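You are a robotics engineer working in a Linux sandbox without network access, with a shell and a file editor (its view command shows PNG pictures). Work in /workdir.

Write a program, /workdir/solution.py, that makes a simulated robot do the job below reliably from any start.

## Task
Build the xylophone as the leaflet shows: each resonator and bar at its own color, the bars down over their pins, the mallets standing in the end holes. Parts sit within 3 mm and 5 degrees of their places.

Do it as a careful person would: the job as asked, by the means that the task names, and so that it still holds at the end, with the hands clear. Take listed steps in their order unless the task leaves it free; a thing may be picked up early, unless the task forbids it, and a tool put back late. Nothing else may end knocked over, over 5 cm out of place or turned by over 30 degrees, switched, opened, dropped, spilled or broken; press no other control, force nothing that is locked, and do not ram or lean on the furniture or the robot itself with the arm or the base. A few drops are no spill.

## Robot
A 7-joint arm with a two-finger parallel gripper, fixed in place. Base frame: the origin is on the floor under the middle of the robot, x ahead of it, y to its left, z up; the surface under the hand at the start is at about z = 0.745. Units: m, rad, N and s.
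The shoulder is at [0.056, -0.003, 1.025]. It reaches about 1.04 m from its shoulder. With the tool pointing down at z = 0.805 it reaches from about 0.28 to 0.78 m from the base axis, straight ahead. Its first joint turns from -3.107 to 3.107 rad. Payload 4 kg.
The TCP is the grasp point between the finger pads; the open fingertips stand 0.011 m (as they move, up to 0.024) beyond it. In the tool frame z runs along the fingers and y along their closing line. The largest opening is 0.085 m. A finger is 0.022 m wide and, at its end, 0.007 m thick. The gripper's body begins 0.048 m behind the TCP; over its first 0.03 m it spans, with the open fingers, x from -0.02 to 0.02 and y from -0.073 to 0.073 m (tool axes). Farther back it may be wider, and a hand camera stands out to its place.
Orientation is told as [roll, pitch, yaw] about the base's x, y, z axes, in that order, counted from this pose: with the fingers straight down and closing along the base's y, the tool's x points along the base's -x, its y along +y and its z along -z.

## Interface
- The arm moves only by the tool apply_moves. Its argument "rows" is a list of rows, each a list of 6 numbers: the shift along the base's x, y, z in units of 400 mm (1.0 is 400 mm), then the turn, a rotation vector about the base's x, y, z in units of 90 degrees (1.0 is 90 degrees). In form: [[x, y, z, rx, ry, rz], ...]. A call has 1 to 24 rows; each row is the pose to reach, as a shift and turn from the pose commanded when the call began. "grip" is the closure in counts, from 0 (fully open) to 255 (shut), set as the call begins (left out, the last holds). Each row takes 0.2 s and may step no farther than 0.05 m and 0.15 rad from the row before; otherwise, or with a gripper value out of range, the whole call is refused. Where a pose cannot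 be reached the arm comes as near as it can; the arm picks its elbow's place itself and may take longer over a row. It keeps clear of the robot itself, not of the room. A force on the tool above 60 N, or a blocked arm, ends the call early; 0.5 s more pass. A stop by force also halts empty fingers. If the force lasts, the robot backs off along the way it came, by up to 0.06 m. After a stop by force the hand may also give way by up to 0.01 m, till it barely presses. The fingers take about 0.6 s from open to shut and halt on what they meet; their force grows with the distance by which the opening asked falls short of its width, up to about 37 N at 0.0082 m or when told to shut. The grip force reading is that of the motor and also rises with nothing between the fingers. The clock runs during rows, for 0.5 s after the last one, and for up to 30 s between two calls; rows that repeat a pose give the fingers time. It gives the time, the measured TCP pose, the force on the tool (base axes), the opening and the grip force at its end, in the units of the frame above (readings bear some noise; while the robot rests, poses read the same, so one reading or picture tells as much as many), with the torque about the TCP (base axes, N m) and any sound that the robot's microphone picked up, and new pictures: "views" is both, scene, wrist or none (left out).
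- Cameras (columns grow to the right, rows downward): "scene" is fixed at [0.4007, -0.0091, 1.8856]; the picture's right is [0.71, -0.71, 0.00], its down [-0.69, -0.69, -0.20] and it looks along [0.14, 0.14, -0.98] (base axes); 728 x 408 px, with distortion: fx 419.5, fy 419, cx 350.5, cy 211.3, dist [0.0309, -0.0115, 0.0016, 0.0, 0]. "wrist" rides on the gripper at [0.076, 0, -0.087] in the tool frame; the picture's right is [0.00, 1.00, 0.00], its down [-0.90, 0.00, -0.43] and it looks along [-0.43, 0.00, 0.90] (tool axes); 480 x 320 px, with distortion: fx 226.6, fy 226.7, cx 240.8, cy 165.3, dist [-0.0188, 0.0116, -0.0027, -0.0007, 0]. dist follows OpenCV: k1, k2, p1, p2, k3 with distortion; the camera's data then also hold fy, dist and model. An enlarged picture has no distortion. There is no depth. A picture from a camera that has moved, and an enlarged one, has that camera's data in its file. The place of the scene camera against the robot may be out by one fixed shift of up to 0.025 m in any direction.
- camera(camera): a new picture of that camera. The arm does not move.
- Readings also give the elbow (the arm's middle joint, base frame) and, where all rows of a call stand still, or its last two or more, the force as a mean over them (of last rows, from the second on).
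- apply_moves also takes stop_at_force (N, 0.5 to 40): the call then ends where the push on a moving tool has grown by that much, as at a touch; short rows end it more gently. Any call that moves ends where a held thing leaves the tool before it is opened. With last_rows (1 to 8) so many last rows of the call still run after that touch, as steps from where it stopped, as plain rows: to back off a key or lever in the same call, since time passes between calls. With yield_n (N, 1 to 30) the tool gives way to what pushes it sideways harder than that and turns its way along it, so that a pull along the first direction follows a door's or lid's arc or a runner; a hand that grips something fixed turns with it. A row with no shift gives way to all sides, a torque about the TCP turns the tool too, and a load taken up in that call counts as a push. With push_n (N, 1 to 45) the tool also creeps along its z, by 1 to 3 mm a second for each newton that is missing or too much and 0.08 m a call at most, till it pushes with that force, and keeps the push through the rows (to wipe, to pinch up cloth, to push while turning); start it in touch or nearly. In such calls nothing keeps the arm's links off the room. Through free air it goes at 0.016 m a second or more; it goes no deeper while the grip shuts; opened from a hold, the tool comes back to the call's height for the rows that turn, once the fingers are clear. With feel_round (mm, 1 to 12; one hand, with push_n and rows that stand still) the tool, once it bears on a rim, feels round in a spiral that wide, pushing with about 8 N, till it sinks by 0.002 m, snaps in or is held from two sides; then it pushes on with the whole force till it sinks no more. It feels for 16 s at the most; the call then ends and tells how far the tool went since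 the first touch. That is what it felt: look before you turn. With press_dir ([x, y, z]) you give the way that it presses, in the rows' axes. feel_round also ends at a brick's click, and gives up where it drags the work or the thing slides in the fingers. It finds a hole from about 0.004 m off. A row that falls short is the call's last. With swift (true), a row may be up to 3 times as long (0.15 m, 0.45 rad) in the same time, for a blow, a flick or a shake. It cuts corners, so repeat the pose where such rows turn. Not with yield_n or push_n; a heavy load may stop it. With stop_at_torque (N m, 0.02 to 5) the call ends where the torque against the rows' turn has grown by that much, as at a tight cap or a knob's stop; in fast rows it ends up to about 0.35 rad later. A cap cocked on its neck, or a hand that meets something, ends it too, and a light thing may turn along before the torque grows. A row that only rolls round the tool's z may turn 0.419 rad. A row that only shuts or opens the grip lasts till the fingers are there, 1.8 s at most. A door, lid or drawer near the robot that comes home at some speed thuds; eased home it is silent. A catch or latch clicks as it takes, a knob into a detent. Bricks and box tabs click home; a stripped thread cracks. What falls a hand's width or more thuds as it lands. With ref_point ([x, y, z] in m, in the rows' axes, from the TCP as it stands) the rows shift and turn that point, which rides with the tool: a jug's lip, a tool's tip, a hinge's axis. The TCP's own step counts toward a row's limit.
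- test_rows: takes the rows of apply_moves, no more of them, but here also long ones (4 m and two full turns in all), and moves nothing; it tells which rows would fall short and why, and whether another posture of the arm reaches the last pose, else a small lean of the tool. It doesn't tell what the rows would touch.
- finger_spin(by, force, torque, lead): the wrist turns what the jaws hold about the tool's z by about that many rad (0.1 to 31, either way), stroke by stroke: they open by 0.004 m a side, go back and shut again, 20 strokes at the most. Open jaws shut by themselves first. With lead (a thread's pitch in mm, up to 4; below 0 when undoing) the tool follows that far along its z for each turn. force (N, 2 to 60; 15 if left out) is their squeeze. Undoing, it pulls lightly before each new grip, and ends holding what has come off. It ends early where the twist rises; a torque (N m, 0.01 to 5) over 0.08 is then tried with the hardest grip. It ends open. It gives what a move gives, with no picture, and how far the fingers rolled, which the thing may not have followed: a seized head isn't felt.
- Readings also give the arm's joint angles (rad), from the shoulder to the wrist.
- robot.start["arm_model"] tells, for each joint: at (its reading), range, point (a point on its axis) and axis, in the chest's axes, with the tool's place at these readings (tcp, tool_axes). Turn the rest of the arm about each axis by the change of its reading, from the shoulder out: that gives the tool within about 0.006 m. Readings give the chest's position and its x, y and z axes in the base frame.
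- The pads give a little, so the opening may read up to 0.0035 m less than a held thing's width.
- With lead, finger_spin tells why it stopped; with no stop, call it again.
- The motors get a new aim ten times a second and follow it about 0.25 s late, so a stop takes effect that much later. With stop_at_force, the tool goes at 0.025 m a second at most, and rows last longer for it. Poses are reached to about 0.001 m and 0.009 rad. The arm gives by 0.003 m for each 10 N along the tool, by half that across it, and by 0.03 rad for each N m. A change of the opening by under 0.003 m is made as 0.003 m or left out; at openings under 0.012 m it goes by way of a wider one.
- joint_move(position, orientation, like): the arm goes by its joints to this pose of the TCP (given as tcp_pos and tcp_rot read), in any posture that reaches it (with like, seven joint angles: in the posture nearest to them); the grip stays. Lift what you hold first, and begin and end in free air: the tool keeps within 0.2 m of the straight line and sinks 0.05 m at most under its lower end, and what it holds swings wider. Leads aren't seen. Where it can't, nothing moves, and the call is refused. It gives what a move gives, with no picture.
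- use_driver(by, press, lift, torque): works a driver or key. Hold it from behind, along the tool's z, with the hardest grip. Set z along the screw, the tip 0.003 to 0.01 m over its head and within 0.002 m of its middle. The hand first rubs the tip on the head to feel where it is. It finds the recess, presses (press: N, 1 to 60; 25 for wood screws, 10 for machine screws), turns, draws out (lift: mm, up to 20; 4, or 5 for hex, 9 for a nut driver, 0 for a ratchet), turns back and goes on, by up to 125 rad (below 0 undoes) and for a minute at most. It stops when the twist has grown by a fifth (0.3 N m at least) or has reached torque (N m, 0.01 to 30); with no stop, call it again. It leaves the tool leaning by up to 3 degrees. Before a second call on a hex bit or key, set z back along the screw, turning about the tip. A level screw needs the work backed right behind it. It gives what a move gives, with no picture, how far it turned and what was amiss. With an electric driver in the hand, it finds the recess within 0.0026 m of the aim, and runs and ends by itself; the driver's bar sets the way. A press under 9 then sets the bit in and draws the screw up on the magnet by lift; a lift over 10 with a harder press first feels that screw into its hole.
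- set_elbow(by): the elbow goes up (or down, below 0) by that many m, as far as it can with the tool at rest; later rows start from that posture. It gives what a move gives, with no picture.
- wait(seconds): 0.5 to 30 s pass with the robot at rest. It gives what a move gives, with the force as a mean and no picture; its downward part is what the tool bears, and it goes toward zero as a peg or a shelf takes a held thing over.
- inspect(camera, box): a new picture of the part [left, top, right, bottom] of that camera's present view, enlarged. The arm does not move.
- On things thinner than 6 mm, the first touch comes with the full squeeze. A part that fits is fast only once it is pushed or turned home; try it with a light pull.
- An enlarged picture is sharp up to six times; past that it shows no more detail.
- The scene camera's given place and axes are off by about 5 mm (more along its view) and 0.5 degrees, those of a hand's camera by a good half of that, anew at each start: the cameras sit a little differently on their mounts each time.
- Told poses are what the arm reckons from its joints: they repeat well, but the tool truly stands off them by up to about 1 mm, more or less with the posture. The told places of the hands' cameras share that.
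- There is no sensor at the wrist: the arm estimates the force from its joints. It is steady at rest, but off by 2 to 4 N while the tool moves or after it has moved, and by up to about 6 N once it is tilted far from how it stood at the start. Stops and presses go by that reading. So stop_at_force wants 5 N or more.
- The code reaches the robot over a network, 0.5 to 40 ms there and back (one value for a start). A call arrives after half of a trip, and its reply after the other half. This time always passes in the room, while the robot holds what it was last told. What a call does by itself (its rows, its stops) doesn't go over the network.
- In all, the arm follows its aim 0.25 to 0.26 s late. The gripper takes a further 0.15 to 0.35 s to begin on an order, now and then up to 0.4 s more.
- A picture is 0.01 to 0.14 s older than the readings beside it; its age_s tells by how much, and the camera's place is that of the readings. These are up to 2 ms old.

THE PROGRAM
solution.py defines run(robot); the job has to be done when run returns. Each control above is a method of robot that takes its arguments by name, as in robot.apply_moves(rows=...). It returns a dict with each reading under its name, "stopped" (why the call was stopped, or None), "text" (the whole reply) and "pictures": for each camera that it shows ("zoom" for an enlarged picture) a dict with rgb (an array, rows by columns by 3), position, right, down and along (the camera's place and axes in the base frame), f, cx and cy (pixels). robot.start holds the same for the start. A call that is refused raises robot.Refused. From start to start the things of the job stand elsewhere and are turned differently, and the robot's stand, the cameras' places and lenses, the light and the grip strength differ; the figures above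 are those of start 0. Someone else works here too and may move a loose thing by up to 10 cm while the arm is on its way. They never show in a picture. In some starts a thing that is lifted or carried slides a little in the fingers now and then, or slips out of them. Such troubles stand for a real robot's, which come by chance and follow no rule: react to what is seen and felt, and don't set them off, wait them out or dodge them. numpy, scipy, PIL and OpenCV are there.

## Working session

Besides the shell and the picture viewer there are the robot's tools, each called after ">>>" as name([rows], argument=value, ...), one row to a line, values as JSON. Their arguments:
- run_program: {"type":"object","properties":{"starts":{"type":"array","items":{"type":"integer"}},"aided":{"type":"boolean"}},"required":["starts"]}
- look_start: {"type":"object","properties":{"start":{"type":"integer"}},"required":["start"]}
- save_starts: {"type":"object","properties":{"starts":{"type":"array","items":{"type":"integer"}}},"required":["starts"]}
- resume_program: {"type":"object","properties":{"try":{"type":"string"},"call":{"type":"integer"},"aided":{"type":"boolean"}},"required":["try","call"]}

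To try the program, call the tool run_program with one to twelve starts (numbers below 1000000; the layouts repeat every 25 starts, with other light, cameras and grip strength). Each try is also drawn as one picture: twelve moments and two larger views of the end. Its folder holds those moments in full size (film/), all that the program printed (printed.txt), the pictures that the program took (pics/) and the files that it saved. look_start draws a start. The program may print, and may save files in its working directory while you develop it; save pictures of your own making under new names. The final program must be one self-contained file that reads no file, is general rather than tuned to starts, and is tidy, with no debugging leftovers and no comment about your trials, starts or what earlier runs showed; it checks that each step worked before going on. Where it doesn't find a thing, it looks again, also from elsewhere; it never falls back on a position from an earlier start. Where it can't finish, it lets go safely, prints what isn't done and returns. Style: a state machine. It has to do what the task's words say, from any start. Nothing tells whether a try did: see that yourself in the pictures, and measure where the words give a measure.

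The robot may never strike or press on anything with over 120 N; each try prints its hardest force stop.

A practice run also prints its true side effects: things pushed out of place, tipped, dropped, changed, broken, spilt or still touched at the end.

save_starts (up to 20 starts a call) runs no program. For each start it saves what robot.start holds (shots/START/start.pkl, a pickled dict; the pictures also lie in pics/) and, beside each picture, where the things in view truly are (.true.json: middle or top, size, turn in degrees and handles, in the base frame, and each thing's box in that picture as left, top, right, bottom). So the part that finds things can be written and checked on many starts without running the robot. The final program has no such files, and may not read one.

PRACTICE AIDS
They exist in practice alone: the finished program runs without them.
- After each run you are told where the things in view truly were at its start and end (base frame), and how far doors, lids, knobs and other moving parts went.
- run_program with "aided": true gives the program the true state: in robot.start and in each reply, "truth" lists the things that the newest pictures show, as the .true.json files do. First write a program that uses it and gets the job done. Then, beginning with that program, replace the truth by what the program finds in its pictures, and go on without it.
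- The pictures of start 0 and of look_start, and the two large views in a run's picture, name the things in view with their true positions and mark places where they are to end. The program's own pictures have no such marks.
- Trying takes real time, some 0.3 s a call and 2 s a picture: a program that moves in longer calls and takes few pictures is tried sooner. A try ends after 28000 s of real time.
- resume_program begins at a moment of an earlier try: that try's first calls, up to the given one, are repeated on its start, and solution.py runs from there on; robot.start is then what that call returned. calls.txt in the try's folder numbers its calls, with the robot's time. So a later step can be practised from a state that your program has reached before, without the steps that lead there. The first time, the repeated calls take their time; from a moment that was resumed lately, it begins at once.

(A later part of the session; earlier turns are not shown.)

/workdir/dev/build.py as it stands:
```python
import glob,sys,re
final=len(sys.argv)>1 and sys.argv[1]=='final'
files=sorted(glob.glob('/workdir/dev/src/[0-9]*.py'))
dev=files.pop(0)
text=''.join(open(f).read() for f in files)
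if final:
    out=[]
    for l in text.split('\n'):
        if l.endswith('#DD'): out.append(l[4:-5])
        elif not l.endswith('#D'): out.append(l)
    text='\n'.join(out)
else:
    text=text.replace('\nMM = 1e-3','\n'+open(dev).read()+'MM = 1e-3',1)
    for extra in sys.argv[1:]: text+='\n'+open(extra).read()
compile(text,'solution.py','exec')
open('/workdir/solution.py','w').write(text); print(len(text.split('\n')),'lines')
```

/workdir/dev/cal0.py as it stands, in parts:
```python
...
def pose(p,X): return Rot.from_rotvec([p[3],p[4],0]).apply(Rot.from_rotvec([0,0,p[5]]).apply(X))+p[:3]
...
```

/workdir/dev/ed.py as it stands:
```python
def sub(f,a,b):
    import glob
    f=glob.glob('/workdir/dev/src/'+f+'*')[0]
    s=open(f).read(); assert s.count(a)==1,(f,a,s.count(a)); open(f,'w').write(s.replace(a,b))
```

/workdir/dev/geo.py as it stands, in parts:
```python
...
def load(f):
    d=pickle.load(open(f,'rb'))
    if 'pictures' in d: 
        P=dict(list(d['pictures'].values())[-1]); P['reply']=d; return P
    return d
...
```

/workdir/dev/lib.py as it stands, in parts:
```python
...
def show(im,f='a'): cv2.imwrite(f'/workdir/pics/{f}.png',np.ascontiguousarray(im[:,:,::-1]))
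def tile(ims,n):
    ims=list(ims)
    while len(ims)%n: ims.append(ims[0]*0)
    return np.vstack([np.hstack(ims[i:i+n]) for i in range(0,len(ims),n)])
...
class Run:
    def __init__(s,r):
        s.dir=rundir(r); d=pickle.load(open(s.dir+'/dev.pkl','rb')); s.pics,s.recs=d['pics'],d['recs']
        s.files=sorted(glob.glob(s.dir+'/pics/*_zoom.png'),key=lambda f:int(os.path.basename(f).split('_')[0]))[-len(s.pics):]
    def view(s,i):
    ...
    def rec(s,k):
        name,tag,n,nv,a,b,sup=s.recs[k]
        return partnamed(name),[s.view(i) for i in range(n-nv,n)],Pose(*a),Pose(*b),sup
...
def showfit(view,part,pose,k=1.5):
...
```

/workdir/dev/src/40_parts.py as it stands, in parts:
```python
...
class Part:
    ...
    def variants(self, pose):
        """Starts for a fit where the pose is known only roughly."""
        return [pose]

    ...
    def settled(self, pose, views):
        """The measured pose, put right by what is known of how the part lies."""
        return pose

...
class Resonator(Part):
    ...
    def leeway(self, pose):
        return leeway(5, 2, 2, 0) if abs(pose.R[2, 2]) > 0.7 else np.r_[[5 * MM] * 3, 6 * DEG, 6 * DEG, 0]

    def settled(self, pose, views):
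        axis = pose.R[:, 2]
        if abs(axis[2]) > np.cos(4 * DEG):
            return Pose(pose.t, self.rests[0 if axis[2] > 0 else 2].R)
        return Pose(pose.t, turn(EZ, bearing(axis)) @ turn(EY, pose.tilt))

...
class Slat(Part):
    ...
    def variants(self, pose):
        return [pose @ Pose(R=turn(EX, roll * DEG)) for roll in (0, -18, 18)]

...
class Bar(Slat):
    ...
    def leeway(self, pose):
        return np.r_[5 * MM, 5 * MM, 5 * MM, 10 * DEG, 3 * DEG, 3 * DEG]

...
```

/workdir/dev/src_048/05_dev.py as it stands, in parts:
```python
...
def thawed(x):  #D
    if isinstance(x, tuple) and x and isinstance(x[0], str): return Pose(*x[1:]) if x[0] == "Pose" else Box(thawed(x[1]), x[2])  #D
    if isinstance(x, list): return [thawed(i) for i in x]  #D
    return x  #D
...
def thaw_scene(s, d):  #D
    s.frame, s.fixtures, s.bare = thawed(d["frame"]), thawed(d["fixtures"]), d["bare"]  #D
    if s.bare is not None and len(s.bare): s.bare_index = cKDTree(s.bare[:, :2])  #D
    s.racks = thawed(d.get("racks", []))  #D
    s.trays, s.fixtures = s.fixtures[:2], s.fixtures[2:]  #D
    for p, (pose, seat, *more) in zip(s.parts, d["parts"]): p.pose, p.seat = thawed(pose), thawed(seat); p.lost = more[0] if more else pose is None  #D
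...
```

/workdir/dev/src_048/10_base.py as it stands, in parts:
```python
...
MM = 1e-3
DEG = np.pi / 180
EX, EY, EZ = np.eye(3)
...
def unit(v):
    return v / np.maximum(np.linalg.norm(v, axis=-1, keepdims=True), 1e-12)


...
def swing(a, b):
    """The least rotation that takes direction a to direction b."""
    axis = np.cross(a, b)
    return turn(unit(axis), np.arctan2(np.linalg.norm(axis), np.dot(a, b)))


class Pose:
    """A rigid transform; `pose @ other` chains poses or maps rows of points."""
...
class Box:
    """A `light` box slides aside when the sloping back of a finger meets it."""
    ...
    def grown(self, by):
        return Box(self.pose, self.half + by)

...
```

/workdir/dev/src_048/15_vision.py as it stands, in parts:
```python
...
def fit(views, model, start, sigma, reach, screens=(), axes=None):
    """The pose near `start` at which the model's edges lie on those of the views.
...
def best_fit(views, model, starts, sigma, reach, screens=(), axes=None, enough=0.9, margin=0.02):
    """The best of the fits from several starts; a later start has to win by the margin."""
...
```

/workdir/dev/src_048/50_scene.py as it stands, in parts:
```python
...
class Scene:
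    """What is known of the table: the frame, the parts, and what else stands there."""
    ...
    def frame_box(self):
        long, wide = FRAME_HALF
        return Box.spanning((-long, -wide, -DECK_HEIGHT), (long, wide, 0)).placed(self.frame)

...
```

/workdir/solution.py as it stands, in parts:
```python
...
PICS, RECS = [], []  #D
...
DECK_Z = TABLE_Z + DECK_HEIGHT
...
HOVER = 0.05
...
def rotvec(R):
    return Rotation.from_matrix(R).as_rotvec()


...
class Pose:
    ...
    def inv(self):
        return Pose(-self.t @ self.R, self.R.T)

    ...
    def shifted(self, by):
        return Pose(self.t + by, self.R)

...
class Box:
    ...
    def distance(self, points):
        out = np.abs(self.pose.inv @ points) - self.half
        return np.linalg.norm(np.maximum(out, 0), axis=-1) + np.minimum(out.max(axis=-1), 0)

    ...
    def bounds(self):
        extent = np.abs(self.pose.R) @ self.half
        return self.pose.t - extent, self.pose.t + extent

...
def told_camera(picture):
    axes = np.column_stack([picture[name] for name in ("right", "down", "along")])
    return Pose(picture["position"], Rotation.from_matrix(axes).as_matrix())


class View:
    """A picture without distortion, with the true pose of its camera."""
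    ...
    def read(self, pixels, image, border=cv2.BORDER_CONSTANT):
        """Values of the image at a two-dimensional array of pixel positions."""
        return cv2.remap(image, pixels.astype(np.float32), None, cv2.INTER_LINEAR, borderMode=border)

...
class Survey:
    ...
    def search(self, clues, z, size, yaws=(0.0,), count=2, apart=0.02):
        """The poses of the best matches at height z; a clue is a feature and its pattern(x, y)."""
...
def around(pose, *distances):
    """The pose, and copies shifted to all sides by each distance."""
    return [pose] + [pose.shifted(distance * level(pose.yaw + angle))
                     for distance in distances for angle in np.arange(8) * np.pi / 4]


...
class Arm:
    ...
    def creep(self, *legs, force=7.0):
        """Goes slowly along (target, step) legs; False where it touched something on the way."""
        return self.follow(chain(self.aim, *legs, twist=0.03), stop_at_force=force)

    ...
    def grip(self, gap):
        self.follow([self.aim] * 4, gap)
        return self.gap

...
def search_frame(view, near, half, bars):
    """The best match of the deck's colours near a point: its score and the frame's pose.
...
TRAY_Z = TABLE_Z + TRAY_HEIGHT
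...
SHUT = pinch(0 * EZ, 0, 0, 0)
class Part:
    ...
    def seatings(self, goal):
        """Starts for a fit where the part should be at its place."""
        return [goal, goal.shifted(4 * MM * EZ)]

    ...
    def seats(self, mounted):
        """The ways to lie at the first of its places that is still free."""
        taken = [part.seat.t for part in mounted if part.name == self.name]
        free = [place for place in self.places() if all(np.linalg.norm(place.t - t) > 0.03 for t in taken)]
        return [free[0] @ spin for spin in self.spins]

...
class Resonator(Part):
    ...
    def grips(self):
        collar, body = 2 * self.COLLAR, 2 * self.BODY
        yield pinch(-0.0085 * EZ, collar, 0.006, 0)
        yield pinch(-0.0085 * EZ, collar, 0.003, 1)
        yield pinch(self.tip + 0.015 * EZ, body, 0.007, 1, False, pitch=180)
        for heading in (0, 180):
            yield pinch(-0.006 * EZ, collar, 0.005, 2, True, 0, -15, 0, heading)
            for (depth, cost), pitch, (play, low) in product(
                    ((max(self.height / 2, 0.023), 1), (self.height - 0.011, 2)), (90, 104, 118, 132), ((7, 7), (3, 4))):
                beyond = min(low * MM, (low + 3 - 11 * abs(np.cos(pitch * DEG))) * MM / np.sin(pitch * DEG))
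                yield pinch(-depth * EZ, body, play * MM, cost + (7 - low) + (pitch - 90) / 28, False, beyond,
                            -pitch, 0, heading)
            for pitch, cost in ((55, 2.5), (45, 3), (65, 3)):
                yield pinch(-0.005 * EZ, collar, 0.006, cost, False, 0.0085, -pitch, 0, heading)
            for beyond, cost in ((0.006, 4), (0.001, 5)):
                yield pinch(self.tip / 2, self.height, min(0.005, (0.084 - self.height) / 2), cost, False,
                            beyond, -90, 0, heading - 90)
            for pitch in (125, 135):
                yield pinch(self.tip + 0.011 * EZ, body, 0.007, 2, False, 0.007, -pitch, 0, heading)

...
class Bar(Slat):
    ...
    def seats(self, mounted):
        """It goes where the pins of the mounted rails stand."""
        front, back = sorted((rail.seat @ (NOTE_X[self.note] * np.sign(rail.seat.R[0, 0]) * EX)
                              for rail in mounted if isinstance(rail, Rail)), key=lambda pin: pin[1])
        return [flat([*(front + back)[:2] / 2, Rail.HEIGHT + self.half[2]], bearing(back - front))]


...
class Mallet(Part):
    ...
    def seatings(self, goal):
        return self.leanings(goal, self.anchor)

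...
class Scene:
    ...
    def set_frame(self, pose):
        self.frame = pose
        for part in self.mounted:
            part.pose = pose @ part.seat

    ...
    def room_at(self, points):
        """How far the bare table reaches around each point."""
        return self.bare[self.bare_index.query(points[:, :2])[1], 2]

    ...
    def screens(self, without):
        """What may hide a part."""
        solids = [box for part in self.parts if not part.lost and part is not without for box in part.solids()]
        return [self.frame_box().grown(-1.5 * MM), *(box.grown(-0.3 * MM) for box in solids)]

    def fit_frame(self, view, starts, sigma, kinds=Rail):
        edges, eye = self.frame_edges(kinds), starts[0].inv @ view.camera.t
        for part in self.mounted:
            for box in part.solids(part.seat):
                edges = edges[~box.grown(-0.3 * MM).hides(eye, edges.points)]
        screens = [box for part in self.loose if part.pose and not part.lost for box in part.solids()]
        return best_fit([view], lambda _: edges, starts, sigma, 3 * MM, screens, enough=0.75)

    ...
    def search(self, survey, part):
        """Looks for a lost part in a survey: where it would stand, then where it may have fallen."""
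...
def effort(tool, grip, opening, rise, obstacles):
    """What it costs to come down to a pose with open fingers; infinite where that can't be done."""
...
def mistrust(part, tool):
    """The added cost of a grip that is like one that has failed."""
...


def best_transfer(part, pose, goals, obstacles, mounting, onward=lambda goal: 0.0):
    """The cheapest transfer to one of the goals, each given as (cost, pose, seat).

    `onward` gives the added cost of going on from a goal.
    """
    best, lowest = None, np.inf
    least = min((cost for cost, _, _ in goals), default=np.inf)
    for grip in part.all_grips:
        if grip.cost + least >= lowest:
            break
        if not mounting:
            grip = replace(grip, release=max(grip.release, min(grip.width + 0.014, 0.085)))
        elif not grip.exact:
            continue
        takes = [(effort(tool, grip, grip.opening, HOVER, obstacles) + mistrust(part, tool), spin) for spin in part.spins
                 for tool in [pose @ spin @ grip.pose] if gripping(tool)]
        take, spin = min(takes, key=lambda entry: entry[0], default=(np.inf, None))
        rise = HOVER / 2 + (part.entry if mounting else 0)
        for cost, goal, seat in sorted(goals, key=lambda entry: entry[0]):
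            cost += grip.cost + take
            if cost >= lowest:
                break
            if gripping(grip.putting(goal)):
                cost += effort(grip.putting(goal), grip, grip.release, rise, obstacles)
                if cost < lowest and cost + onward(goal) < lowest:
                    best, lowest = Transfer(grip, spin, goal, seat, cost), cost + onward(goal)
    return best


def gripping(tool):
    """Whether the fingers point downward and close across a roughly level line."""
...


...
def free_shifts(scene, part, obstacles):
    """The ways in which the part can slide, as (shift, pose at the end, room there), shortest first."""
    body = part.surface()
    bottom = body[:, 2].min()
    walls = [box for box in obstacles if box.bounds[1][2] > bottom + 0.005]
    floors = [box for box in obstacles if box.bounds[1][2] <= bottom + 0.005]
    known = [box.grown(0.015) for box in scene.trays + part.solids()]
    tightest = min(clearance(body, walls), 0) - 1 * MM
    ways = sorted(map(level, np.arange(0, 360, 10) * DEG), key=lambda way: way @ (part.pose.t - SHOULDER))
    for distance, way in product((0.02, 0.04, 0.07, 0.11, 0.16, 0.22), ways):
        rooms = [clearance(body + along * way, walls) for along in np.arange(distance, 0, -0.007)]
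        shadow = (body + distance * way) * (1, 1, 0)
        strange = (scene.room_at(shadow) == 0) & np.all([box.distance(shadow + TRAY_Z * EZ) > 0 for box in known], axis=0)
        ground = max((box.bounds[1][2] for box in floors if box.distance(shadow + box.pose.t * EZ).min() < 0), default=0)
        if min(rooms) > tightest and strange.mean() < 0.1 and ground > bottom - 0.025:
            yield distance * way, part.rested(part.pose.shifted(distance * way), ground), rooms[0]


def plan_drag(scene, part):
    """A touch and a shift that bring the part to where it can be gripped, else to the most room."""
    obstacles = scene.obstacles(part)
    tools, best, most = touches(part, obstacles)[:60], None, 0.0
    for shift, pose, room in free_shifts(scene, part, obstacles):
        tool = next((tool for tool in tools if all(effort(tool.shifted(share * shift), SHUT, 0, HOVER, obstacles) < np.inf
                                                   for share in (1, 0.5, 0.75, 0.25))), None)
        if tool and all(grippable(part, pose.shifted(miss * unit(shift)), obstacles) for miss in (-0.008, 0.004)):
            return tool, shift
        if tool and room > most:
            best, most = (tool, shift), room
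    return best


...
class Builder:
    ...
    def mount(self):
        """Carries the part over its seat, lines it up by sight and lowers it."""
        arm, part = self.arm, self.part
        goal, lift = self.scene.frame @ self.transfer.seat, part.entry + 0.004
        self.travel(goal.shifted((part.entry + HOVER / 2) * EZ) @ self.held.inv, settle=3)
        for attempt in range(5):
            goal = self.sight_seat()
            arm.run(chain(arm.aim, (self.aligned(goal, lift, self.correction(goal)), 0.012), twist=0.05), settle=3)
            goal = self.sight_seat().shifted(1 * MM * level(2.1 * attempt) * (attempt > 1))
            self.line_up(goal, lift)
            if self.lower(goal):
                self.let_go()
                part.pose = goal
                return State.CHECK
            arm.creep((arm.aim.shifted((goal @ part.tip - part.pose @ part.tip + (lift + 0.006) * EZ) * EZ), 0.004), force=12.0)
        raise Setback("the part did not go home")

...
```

```bash
cd /workdir/dev && Q=1 python3 - <<'EOF'
from lib import *
ims=[]
for run,k in (('048_start222',127),('046_start215',128)):
    R=Run(run); part,views,a,b,sup=R.rec(k)
    print(run,'start',(a.t/MM).round(1),(a.R[:2,2]/DEG).round(1),'found',(b.t/MM).round(1),(b.R[:2,2]/DEG).round(1),round(sup,2))
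    res=[]
    for x,y in product(range(-6,7),repeat=2):
        s=Pose(a.t,swing(EZ,unit(np.array([x*DEG,y*DEG,1]))))
        f=fit(views,part.edges,s,part.leeway(s),3*MM); res.append((round(float(f.support),2),x,y,f))
    res.sort(key=lambda r:-r[0])
    for r in res[:4]: print('  ',r[:3],(r[3].pose.t/MM).round(1),(r[3].pose.R[:2,2]/DEG).round(1),[round(float(fit([v],part.edges,r[3].pose,leeway(.3,.3,.1,0),1*MM).support),2) for v in views])
    ims+=[cv2.resize(showfit(v,part,res[0][3].pose,1),(360,240)) for v in views]
show(tile(ims,4))
EOF
```

```text
048_start222 start [ 674.8 -413.6  934.7] [0.2 2.2] found [ 674.9 -413.6  934.7] [0.1 2.3] 0.54
   (0.59, -3, -1) [ 675.2 -413.3  935. ] [-1.9 -0.5] [0.69, 0.62]
   (0.59, -3, 0) [ 675.2 -413.2  935.1] [-1.9 -0.4] [0.66, 0.62]
   (0.59, -3, 1) [ 675.2 -413.2  935.1] [-1.8 -0.4] [0.66, 0.63]
   (0.59, -2, 2) [ 675.2 -413.2  935.2] [-1.8 -0.2] [0.66, 0.61]
046_start215 start [ 184.9 -698.6  934.5] [1.7 0.7] found [ 185.3 -698.6  935.2] [2.2 0.8] 0.72
   (0.75, -1, 0) [ 185.3 -698.6  935.2] [-1.1  0.9] [0.73, 0.75]
   (0.74, 0, 0) [ 185.3 -698.6  935.2] [-1.1  0.9] [0.73, 0.75]
   (0.73, -3, 2) [ 185.3 -698.6  935.2] [-1.1  0.9] [0.73, 0.75]
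   (0.73, -2, 0) [ 185.3 -698.6  935.2] [-1.1  0.9] [0.73, 0.75]
```

View /workdir/pics/a.png

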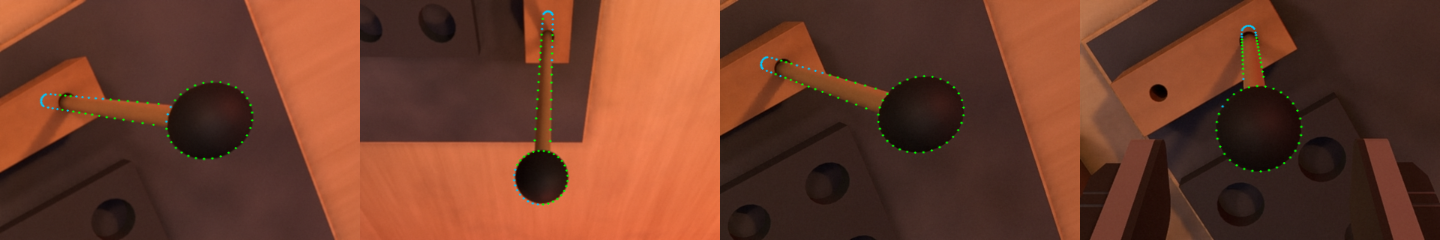

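```bash
cd /workdir/dev && Q=1 python3 - <<'EOF'
from ed import sub
sub('50', "        self.trays, self.racks, self.fixtures = [], [], []\n", "        self.trays, self.racks, self.stands, self.leaflets = [], [], [], []\n")
sub('50', "*self.trays, *self.racks, *self.fixtures,", "*self.trays, *self.racks, *self.stands, *self.leaflets,")
sub('50', "        return [self.frame_box().grown(-1.5 * MM), *(box.grown(-0.3 * MM) for box in solids)]",
 "        stands = self.stands * (isinstance(without, Mallet) and not without.askew)\n        return [self.frame_box().grown(-1.5 * MM), *stands, *(box.grown(-0.3 * MM) for box in solids)]")
sub('50', '''        for part in self.loose:
            if isinstance(part, Mallet) and not part.lost and part.pose.tilt < 10 * DEG:
                self.fixtures.append(Box(Pose(part.pose @ part.tip, self.frame.R), np.array([0.03, 0.02, 0.033])))
''', '''        self.stands = [Box(Pose(part.pose @ part.tip, self.frame.R), np.array(STAND_HALF)) for part in self.loose
                       if isinstance(part, Mallet) and not part.lost and part.pose.tilt < 10 * DEG]
''')
sub('50', "        self.fixtures = []\n", "        self.leaflets = []\n")
sub('50', "self.fixtures.append(sheet", "self.leaflets.append(sheet")
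sub('10', "DECK_HEIGHT = 0.085\n", "STAND_HALF = (0.03, 0.02, 0.033)\nDECK_HEIGHT = 0.085\n")
sub('50', "self.stands * (isinstance(without, Mallet) and not without.askew)", "self.stands if isinstance(without, Mallet) and without.pose.tilt < 10 * DEG else []")
sub('05', "s.trays + s.fixtures", "s.trays + s.leaflets + s.stands")
sub('05', 's.frame, s.fixtures, s.bare = thawed(d["frame"]), thawed(d["fixtures"]), d["bare"]', 's.frame, fx, s.bare = thawed(d["frame"]), thawed(d["fixtures"]), d["bare"]')
sub('05', "s.trays, s.fixtures = s.fixtures[:2], s.fixtures[2:]", "s.trays, s.leaflets, s.stands = fx[:2], [b for b in fx[2:] if b.half[0] > .1], [b for b in fx[2:] if b.half[0] < .1]")
EOF
grep -n "fixtures" src/[1-9]*.py; Q=1 python3 - <<'EOF'
from lib import *
old=[];new=[];asd=[]
for d in sorted(glob.glob('/workdir/runs/04[68]_*')):
    R=Run(os.path.basename(d)); sn=pickle.load(open(d+'/dev.pkl','rb'))['snaps']; s=Scene(); thaw_scene(s,sn[sorted(k for k in sn if k!='start')[1]])
    ks=[k for k,r in enumerate(R.recs) if r[0]=='mallet' and r[1]=='rest' and r[3]==1 and R.recs[k-1][3]>1 and R.recs[k-1][2]==r[2]]
    for k in ks:
        part,views,a,b,sup=R.rec(k-1); assert len(s.stands)==2
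        f=best_fit(views,part.edges,part.variants(a),part.leeway(a),3*MM,s.stands,None,.85,.02)
        l=best_fit(views[-1:],part.edges,[part.settled(f.pose,[])],leeway(1.5,.3,.3,.5),3*MM,s.stands)
        o=Pose(*R.recs[k][5]); old.append(R.recs[k][6]); new.append(l.support); asd.append((np.linalg.norm(l.pose.t-o.t)/MM,np.linalg.norm(l.pose.R[:,2]-o.R[:,2])/DEG,l.pose.tilt/DEG,l.count))
print(np.sort(old)[:8],np.sort(new)[:8],len(old)); a=np.array(asd); print(np.sort(a,axis=0)[-6:].T, a[:,3].min())
EOF
```

```text
src/50_scene.py:140:        """Finds the fixtures and all loose parts in views of the whole table."""
[0.38 0.55 0.71 0.71 0.72 0.73 0.73 0.73] [0.88 0.88 0.91 0.92 0.92 0.94 0.95 0.95] 49
[[ 0.04  0.04  0.05  0.05  0.06  0.37]
 [ 0.06  0.07  0.09  2.74  3.31  3.31]
 [ 1.68  1.69  1.71  1.75  1.78  1.87]
 [60.   60.   60.   60.   60.   60.  ]] 52.0
```

```bash
cd /workdir/dev && python3 build.py final && cd /workdir && python3 - <<'EOF'
import ast,re,collections
src=open('solution.py').read(); L=src.split('\n')
print('long:',[(i+1,len(l)) for i,l in enumerate(L) if len(l)>120])
print('debug:',[l for l in L if re.search(r'#D|log\(|pickle|open\(|PICS|RECS|print\(|snapshot|resumed',l)])
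t=ast.parse(src)
defs=[n.name for n in ast.walk(t) if isinstance(n,(ast.FunctionDef,ast.ClassDef))]
names=collections.Counter([n.id for n in ast.walk(t) if isinstance(n,ast.Name) and isinstance(n.ctx,ast.Load)]+[n.attr for n in ast.walk(t) if isinstance(n,ast.Attribute) and isinstance(n.ctx,ast.Load)])
stores={n.id for n in ast.walk(t) if isinstance(n,ast.Name) and isinstance(n.ctx,ast.Store)}|{n.attr for n in ast.walk(t) if isinstance(n,ast.Attribute) and isinstance(n.ctx,ast.Store)}
imports={(a.asname or a.name) for n in ast.walk(t) if isinstance(n,(ast.Import,ast.ImportFrom)) for a in n.names}
print('unused:',sorted(x for x in set(defs)|stores|imports if not names[x] and not x.startswith('__')))
for f in ast.walk(t):
    if isinstance(f,ast.FunctionDef):
        loads={n.id for n in ast.walk(f) if isinstance(n,ast.Name) and isinstance(n.ctx,ast.Load)}
        st={n.id for n in ast.walk(f) if isinstance(n,ast.Name) and isinstance(n.ctx,ast.Store)}|{a.arg for a in f.args.args}
        u=st-loads-{'_','self'}
        if u: print(' local',f.name,u)
print([l.strip() for l in L if '#' in l and not l.strip().startswith(('.','+','# ---','# ==='))])
EOF
tail -12 /workdir/solution.py
```

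```text
2311 lines
long: [(1120, 121), (1634, 121), (1756, 122), (1757, 121), (1767, 122), (2180, 128)]
debug: ['    tint = np.log(small / np.where(wood[..., None], TABLE_WOOD, TRAY_LINING))', '    light = np.log(image + 0.03)', '    print("Not mounted: " + ", ".join(undone) if undone else "The xylophone is built.")']
unused: ['_', 'approach', 'check', 'choose', 'drag', 'find_frame', 'locate', 'make_room', 'park', 'pick', 'recover', 'review', 'set_down', 'true_up']
 local toppled {'survey'}
 local settled {'views'}
 local settled {'views'}
 local settled {'views'}
 local leeway {'pose'}
 local leeway {'pose'}
 local leeway {'pose'}
 local settled {'views'}
["# The frame's axes lie in the middle of its deck: x from red to pink, y to the back, z up.", '# The letters C to B, a character to a millimetre.', '# hue and its spread (degrees), saturations between which it fades in and out, least brightness', 'glyph = np.float32([[".+#".index(mark) for mark in row.split()[self.note % 7]]', "# Where the survey looks, in the frame's axes, and the hand's heading from the frame's back."]
        self.free_hand()
        arm.move(within_reach(arm.aim.shifted(EZ * max(1.1 - arm.aim.t[2], 0))))
        ahead = bearing(arm.aim.t - SHOULDER)
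        arm.move(Pose(SHOULDER * EX + 0.32 * level(ahead) + 1.12 * EZ, down(ahead)))
        return State.END


def run(robot):
    builder = Builder(robot)
    builder.run()
    undone = [part.name for part in builder.scene.loose]
    print("Not mounted: " + ", ".join(undone) if undone else "The xylophone is built.")
```

```bash
cd /workdir/dev && Q=1 python3 - <<'EOF'
from ed import sub
sub('40', '''            for (depth, cost), pitch, (play, low) in product(
                    ((max(self.height / 2, 0.023), 1), (self.height - 0.011, 2)), (90, 104, 118, 132), ((7, 7), (3, 4))):
''', '''            for (depth, cost), pitch, (play, low) in product(depths, (90, 104, 118, 132), ((7, 7), (3, 4))):
''')
sub('40', '''        collar, body = 2 * self.COLLAR, 2 * self.BODY
''', '''        """Upright, it is taken by its collar; the other grips take it upside down or lying."""
        collar, body = 2 * self.COLLAR, 2 * self.BODY
        depths = (max(self.height / 2, 0.023), 1), (self.height - 0.011, 2)
''')
sub('60', '''        takes = [(effort(tool, grip, grip.opening, HOVER, obstacles) + mistrust(part, tool), spin) for spin in part.spins
                 for tool in [pose @ spin @ grip.pose] if gripping(tool)]
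''', '''        takes = [(effort(tool, grip, grip.opening, HOVER, obstacles) + mistrust(part, tool), spin)
                 for spin in part.spins for tool in [pose @ spin @ grip.pose] if gripping(tool)]
''')
sub('60', '''        strange = (scene.room_at(shadow) == 0) & np.all([box.distance(shadow + TRAY_Z * EZ) > 0 for box in known], axis=0)
        ground = max((box.bounds[1][2] for box in floors if box.distance(shadow + box.pose.t * EZ).min() < 0), default=0)
''', '''        outside = np.all([box.distance(shadow + TRAY_Z * EZ) > 0 for box in known], axis=0)
        strange = outside & (scene.room_at(shadow) == 0)
        below = [box for box in floors if box.distance(shadow + box.pose.t * EZ).min() < 0]
        ground = max((box.bounds[1][2] for box in below), default=0)
''')
sub('60', '''        tool = next((tool for tool in tools if all(effort(tool.shifted(share * shift), SHUT, 0, HOVER, obstacles) < np.inf
                                                   for share in (1, 0.5, 0.75, 0.25))), None)
''', '''        tool = next((tool for tool in tools
                     if all(effort(tool.shifted(share * shift), SHUT, 0, HOVER, obstacles) < np.inf
                            for share in (1, 0.5, 0.75, 0.25))), None)
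''')
sub('70', '''            arm.creep((arm.aim.shifted((goal @ part.tip - part.pose @ part.tip + (lift + 0.006) * EZ) * EZ), 0.004), force=12.0)
''', '''            back = (goal @ part.tip - part.pose @ part.tip)[2] + lift + 0.006
            arm.creep((arm.aim.shifted(back * EZ), 0.004), force=12.0)
''')
sub('50', '''        """What may hide a part."""''', '''        """What may hide a part; a stand hides the foot of an upright mallet."""''')
EOF
python3 build.py final; awk 'length>120{print FILENAME": "FNR}' /workdir/solution.py; rm -rf src_049; cp -r src src_049; cp /workdir/solution.py /workdir/dev/final_049.py
cat > verify.py <<'EOF'
# measures the end state in the last two pictures of a run, against the frame seen in the same pictures
from lib import *
import sys
sheet=[]
for d in sorted(glob.glob(f'/workdir/runs/{sys.argv[1]}*')):
    files=sorted(glob.glob(d+'/pics/*_zoom.png'),key=lambda f:int(os.path.basename(f).split('_')[0]))[-2:]
    views=[]
    for f in files:
        P=json.load(open(f[:-4]+'.json')); P['rgb']=cv2.imread(f)[:,:,::-1].copy(); views.append(View(P,told_camera(P)))
    s=Scene(); s.frame=Pose()
    for p in s.parts: p.seat=p.seats(s.mounted)[0]; p.lost=False
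    mid=np.mean([v.camera.t+v.camera.R[:,2]*(DECK_Z-v.camera.t[2])/v.camera.R[2,2] for v in views],axis=0)
    guess=max((search_frame(v,mid,.4,s.bars) for v in views),key=lambda r:r[0])[1]
    rel=[]
    for v in views:
        s.set_frame(guess); f=s.fit_frame(v,around(guess,4*MM,8*MM),leeway(5,5,.5,2),Slat); f=s.fit_frame(v,[f.pose],leeway(3,3,.5,1))
        v.camera=f.pose.inv@v.camera
    s.set_frame(Pose()); out={}
    for p in s.parts:
        if isinstance(p,Resonator): continue
        sig=leeway(2,.5,.3,1) if isinstance(p,Slat) else leeway(2,1,1,0)
        f=best_fit(views,p.edges,p.seatings(p.pose),sig,3*MM,s.screens(p)); off=p.pose.inv@f.pose
        pt=p.tip/2 if isinstance(p,Mallet) else 0*EZ
        out.setdefault(type(p).__name__,[]).append((np.linalg.norm(off@pt-pt)/MM,(off.tilt if isinstance(p,Mallet) else np.linalg.norm(rotvec(off.R)))/DEG,f.support))
    print(os.path.basename(d),' | '.join('%s max %.1f mm %.1f deg, least support %.2f'%(k,np.max(v,0)[0],np.max(v,0)[1],np.min(v,0)[2]) for k,v in out.items()))
    for v in views:
        im=cv2.resize(v.rgb,(330,220),interpolation=cv2.INTER_AREA); cv2.putText(im,d.split('start')[1],(4,16),0,.55,(255,255,255),2); sheet.append(im)
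show(tile(sheet,4),'end')
EOF
Q=1 python3 verify.py 048
```

```text
2316 lines
048_start204 Rail max 0.3 mm 0.1 deg, least support 0.81 | Bar max 4.0 mm 0.6 deg, least support 0.76 | Mallet max 2.3 mm 1.5 deg, least support 0.90
048_start207 Rail max 0.6 mm 0.1 deg, least support 0.84 | Bar max 1.4 mm 0.5 deg, least support 0.79 | Mallet max 1.8 mm 1.6 deg, least support 0.93
048_start210 Rail max 0.6 mm 0.1 deg, least support 0.85 | Bar max 3.6 mm 0.6 deg, least support 0.61 | Mallet max 1.2 mm 0.3 deg, least support 0.94
048_start211 Rail max 0.5 mm 0.1 deg, least support 0.84 | Bar max 3.8 mm 0.5 deg, least support 0.71 | Mallet max 2.3 mm 1.8 deg, least support 0.89
048_start213 Rail max 0.5 mm 0.1 deg, least support 0.83 | Bar max 3.7 mm 0.4 deg, least support 0.63 | Mallet max 1.4 mm 1.4 deg, least support 0.89
048_start214 Rail max 0.5 mm 0.1 deg, least support 0.86 | Bar max 1.2 mm 0.6 deg, least support 0.81 | Mallet max 2.6 mm 2.0 deg, least support 0.97
048_start217 Rail max 0.4 mm 0.1 deg, least support 0.86 | Bar max 1.1 mm 0.4 deg, least support 0.77 | Mallet max 1.0 mm 0.7 deg, least support 0.89
048_start218 Rail max 0.2 mm 0.1 deg, least support 0.80 | Bar max 4.0 mm 0.5 deg, least support 0.61 | Mallet max 2.2 mm 1.9 deg, least support 0.91
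048_start219 Rail max 0.4 mm 0.1 deg, least support 0.70 | Bar max 3.7 mm 0.7 deg, least support 0.56 | Mallet max 1.9 mm 1.4 deg, least support 0.97
048_start221 Rail max 0.5 mm 0.1 deg, least support 0.84 | Bar max 0.9 mm 0.5 deg, least support 0.78 | Mallet max 2.4 mm 2.0 deg, least support 0.79
048_start222 Rail max 0.3 mm 0.1 deg, least support 0.81 | Bar max 1.0 mm 0.5 deg, least support 0.78 | Mallet max 1.1 mm 0.6 deg, least support 0.81
048_start223 Rail max 0.4 mm 0.1 deg, least support 0.84 | Bar max 4.1 mm 0.3 deg, least support 0.70 | Mallet max 1.7 mm 1.6 deg, least support 0.93
```

```bash
cd /workdir/dev && sed -i 's/sig=leeway(2,.5,.3,1) if/sig=leeway(2,2,.5,1) if/; s/p.seatings(p.pose),sig/p.seatings(p.pose) if isinstance(p,Mallet) else [p.pose],sig/' verify.py && Q=1 python3 verify.py 048 | cut -d'|' -f2 | tr '\n' ';'; cmp /workdir/solution.py final_049.py
```

```text
 Bar max 2.8 mm 0.6 deg, least support 0.80 ; Bar max 1.5 mm 0.5 deg, least support 0.81 ; Bar max 2.9 mm 0.6 deg, least support 0.77 ; Bar max 2.4 mm 0.5 deg, least support 0.77 ; Bar max 2.5 mm 0.4 deg, least support 0.77 ; Bar max 1.3 mm 0.6 deg, least support 0.81 ; Bar max 1.6 mm 0.5 deg, least support 0.78 ; Bar max 2.3 mm 0.5 deg, least support 0.74 ; Bar max 2.5 mm 0.7 deg, least support 0.75 ; Bar max 1.1 mm 0.5 deg, least support 0.82 ; Bar max 1.0 mm 0.5 deg, least support 0.82 ; Bar max 3.5 mm 0.3 deg, least support 0.58 ;
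```

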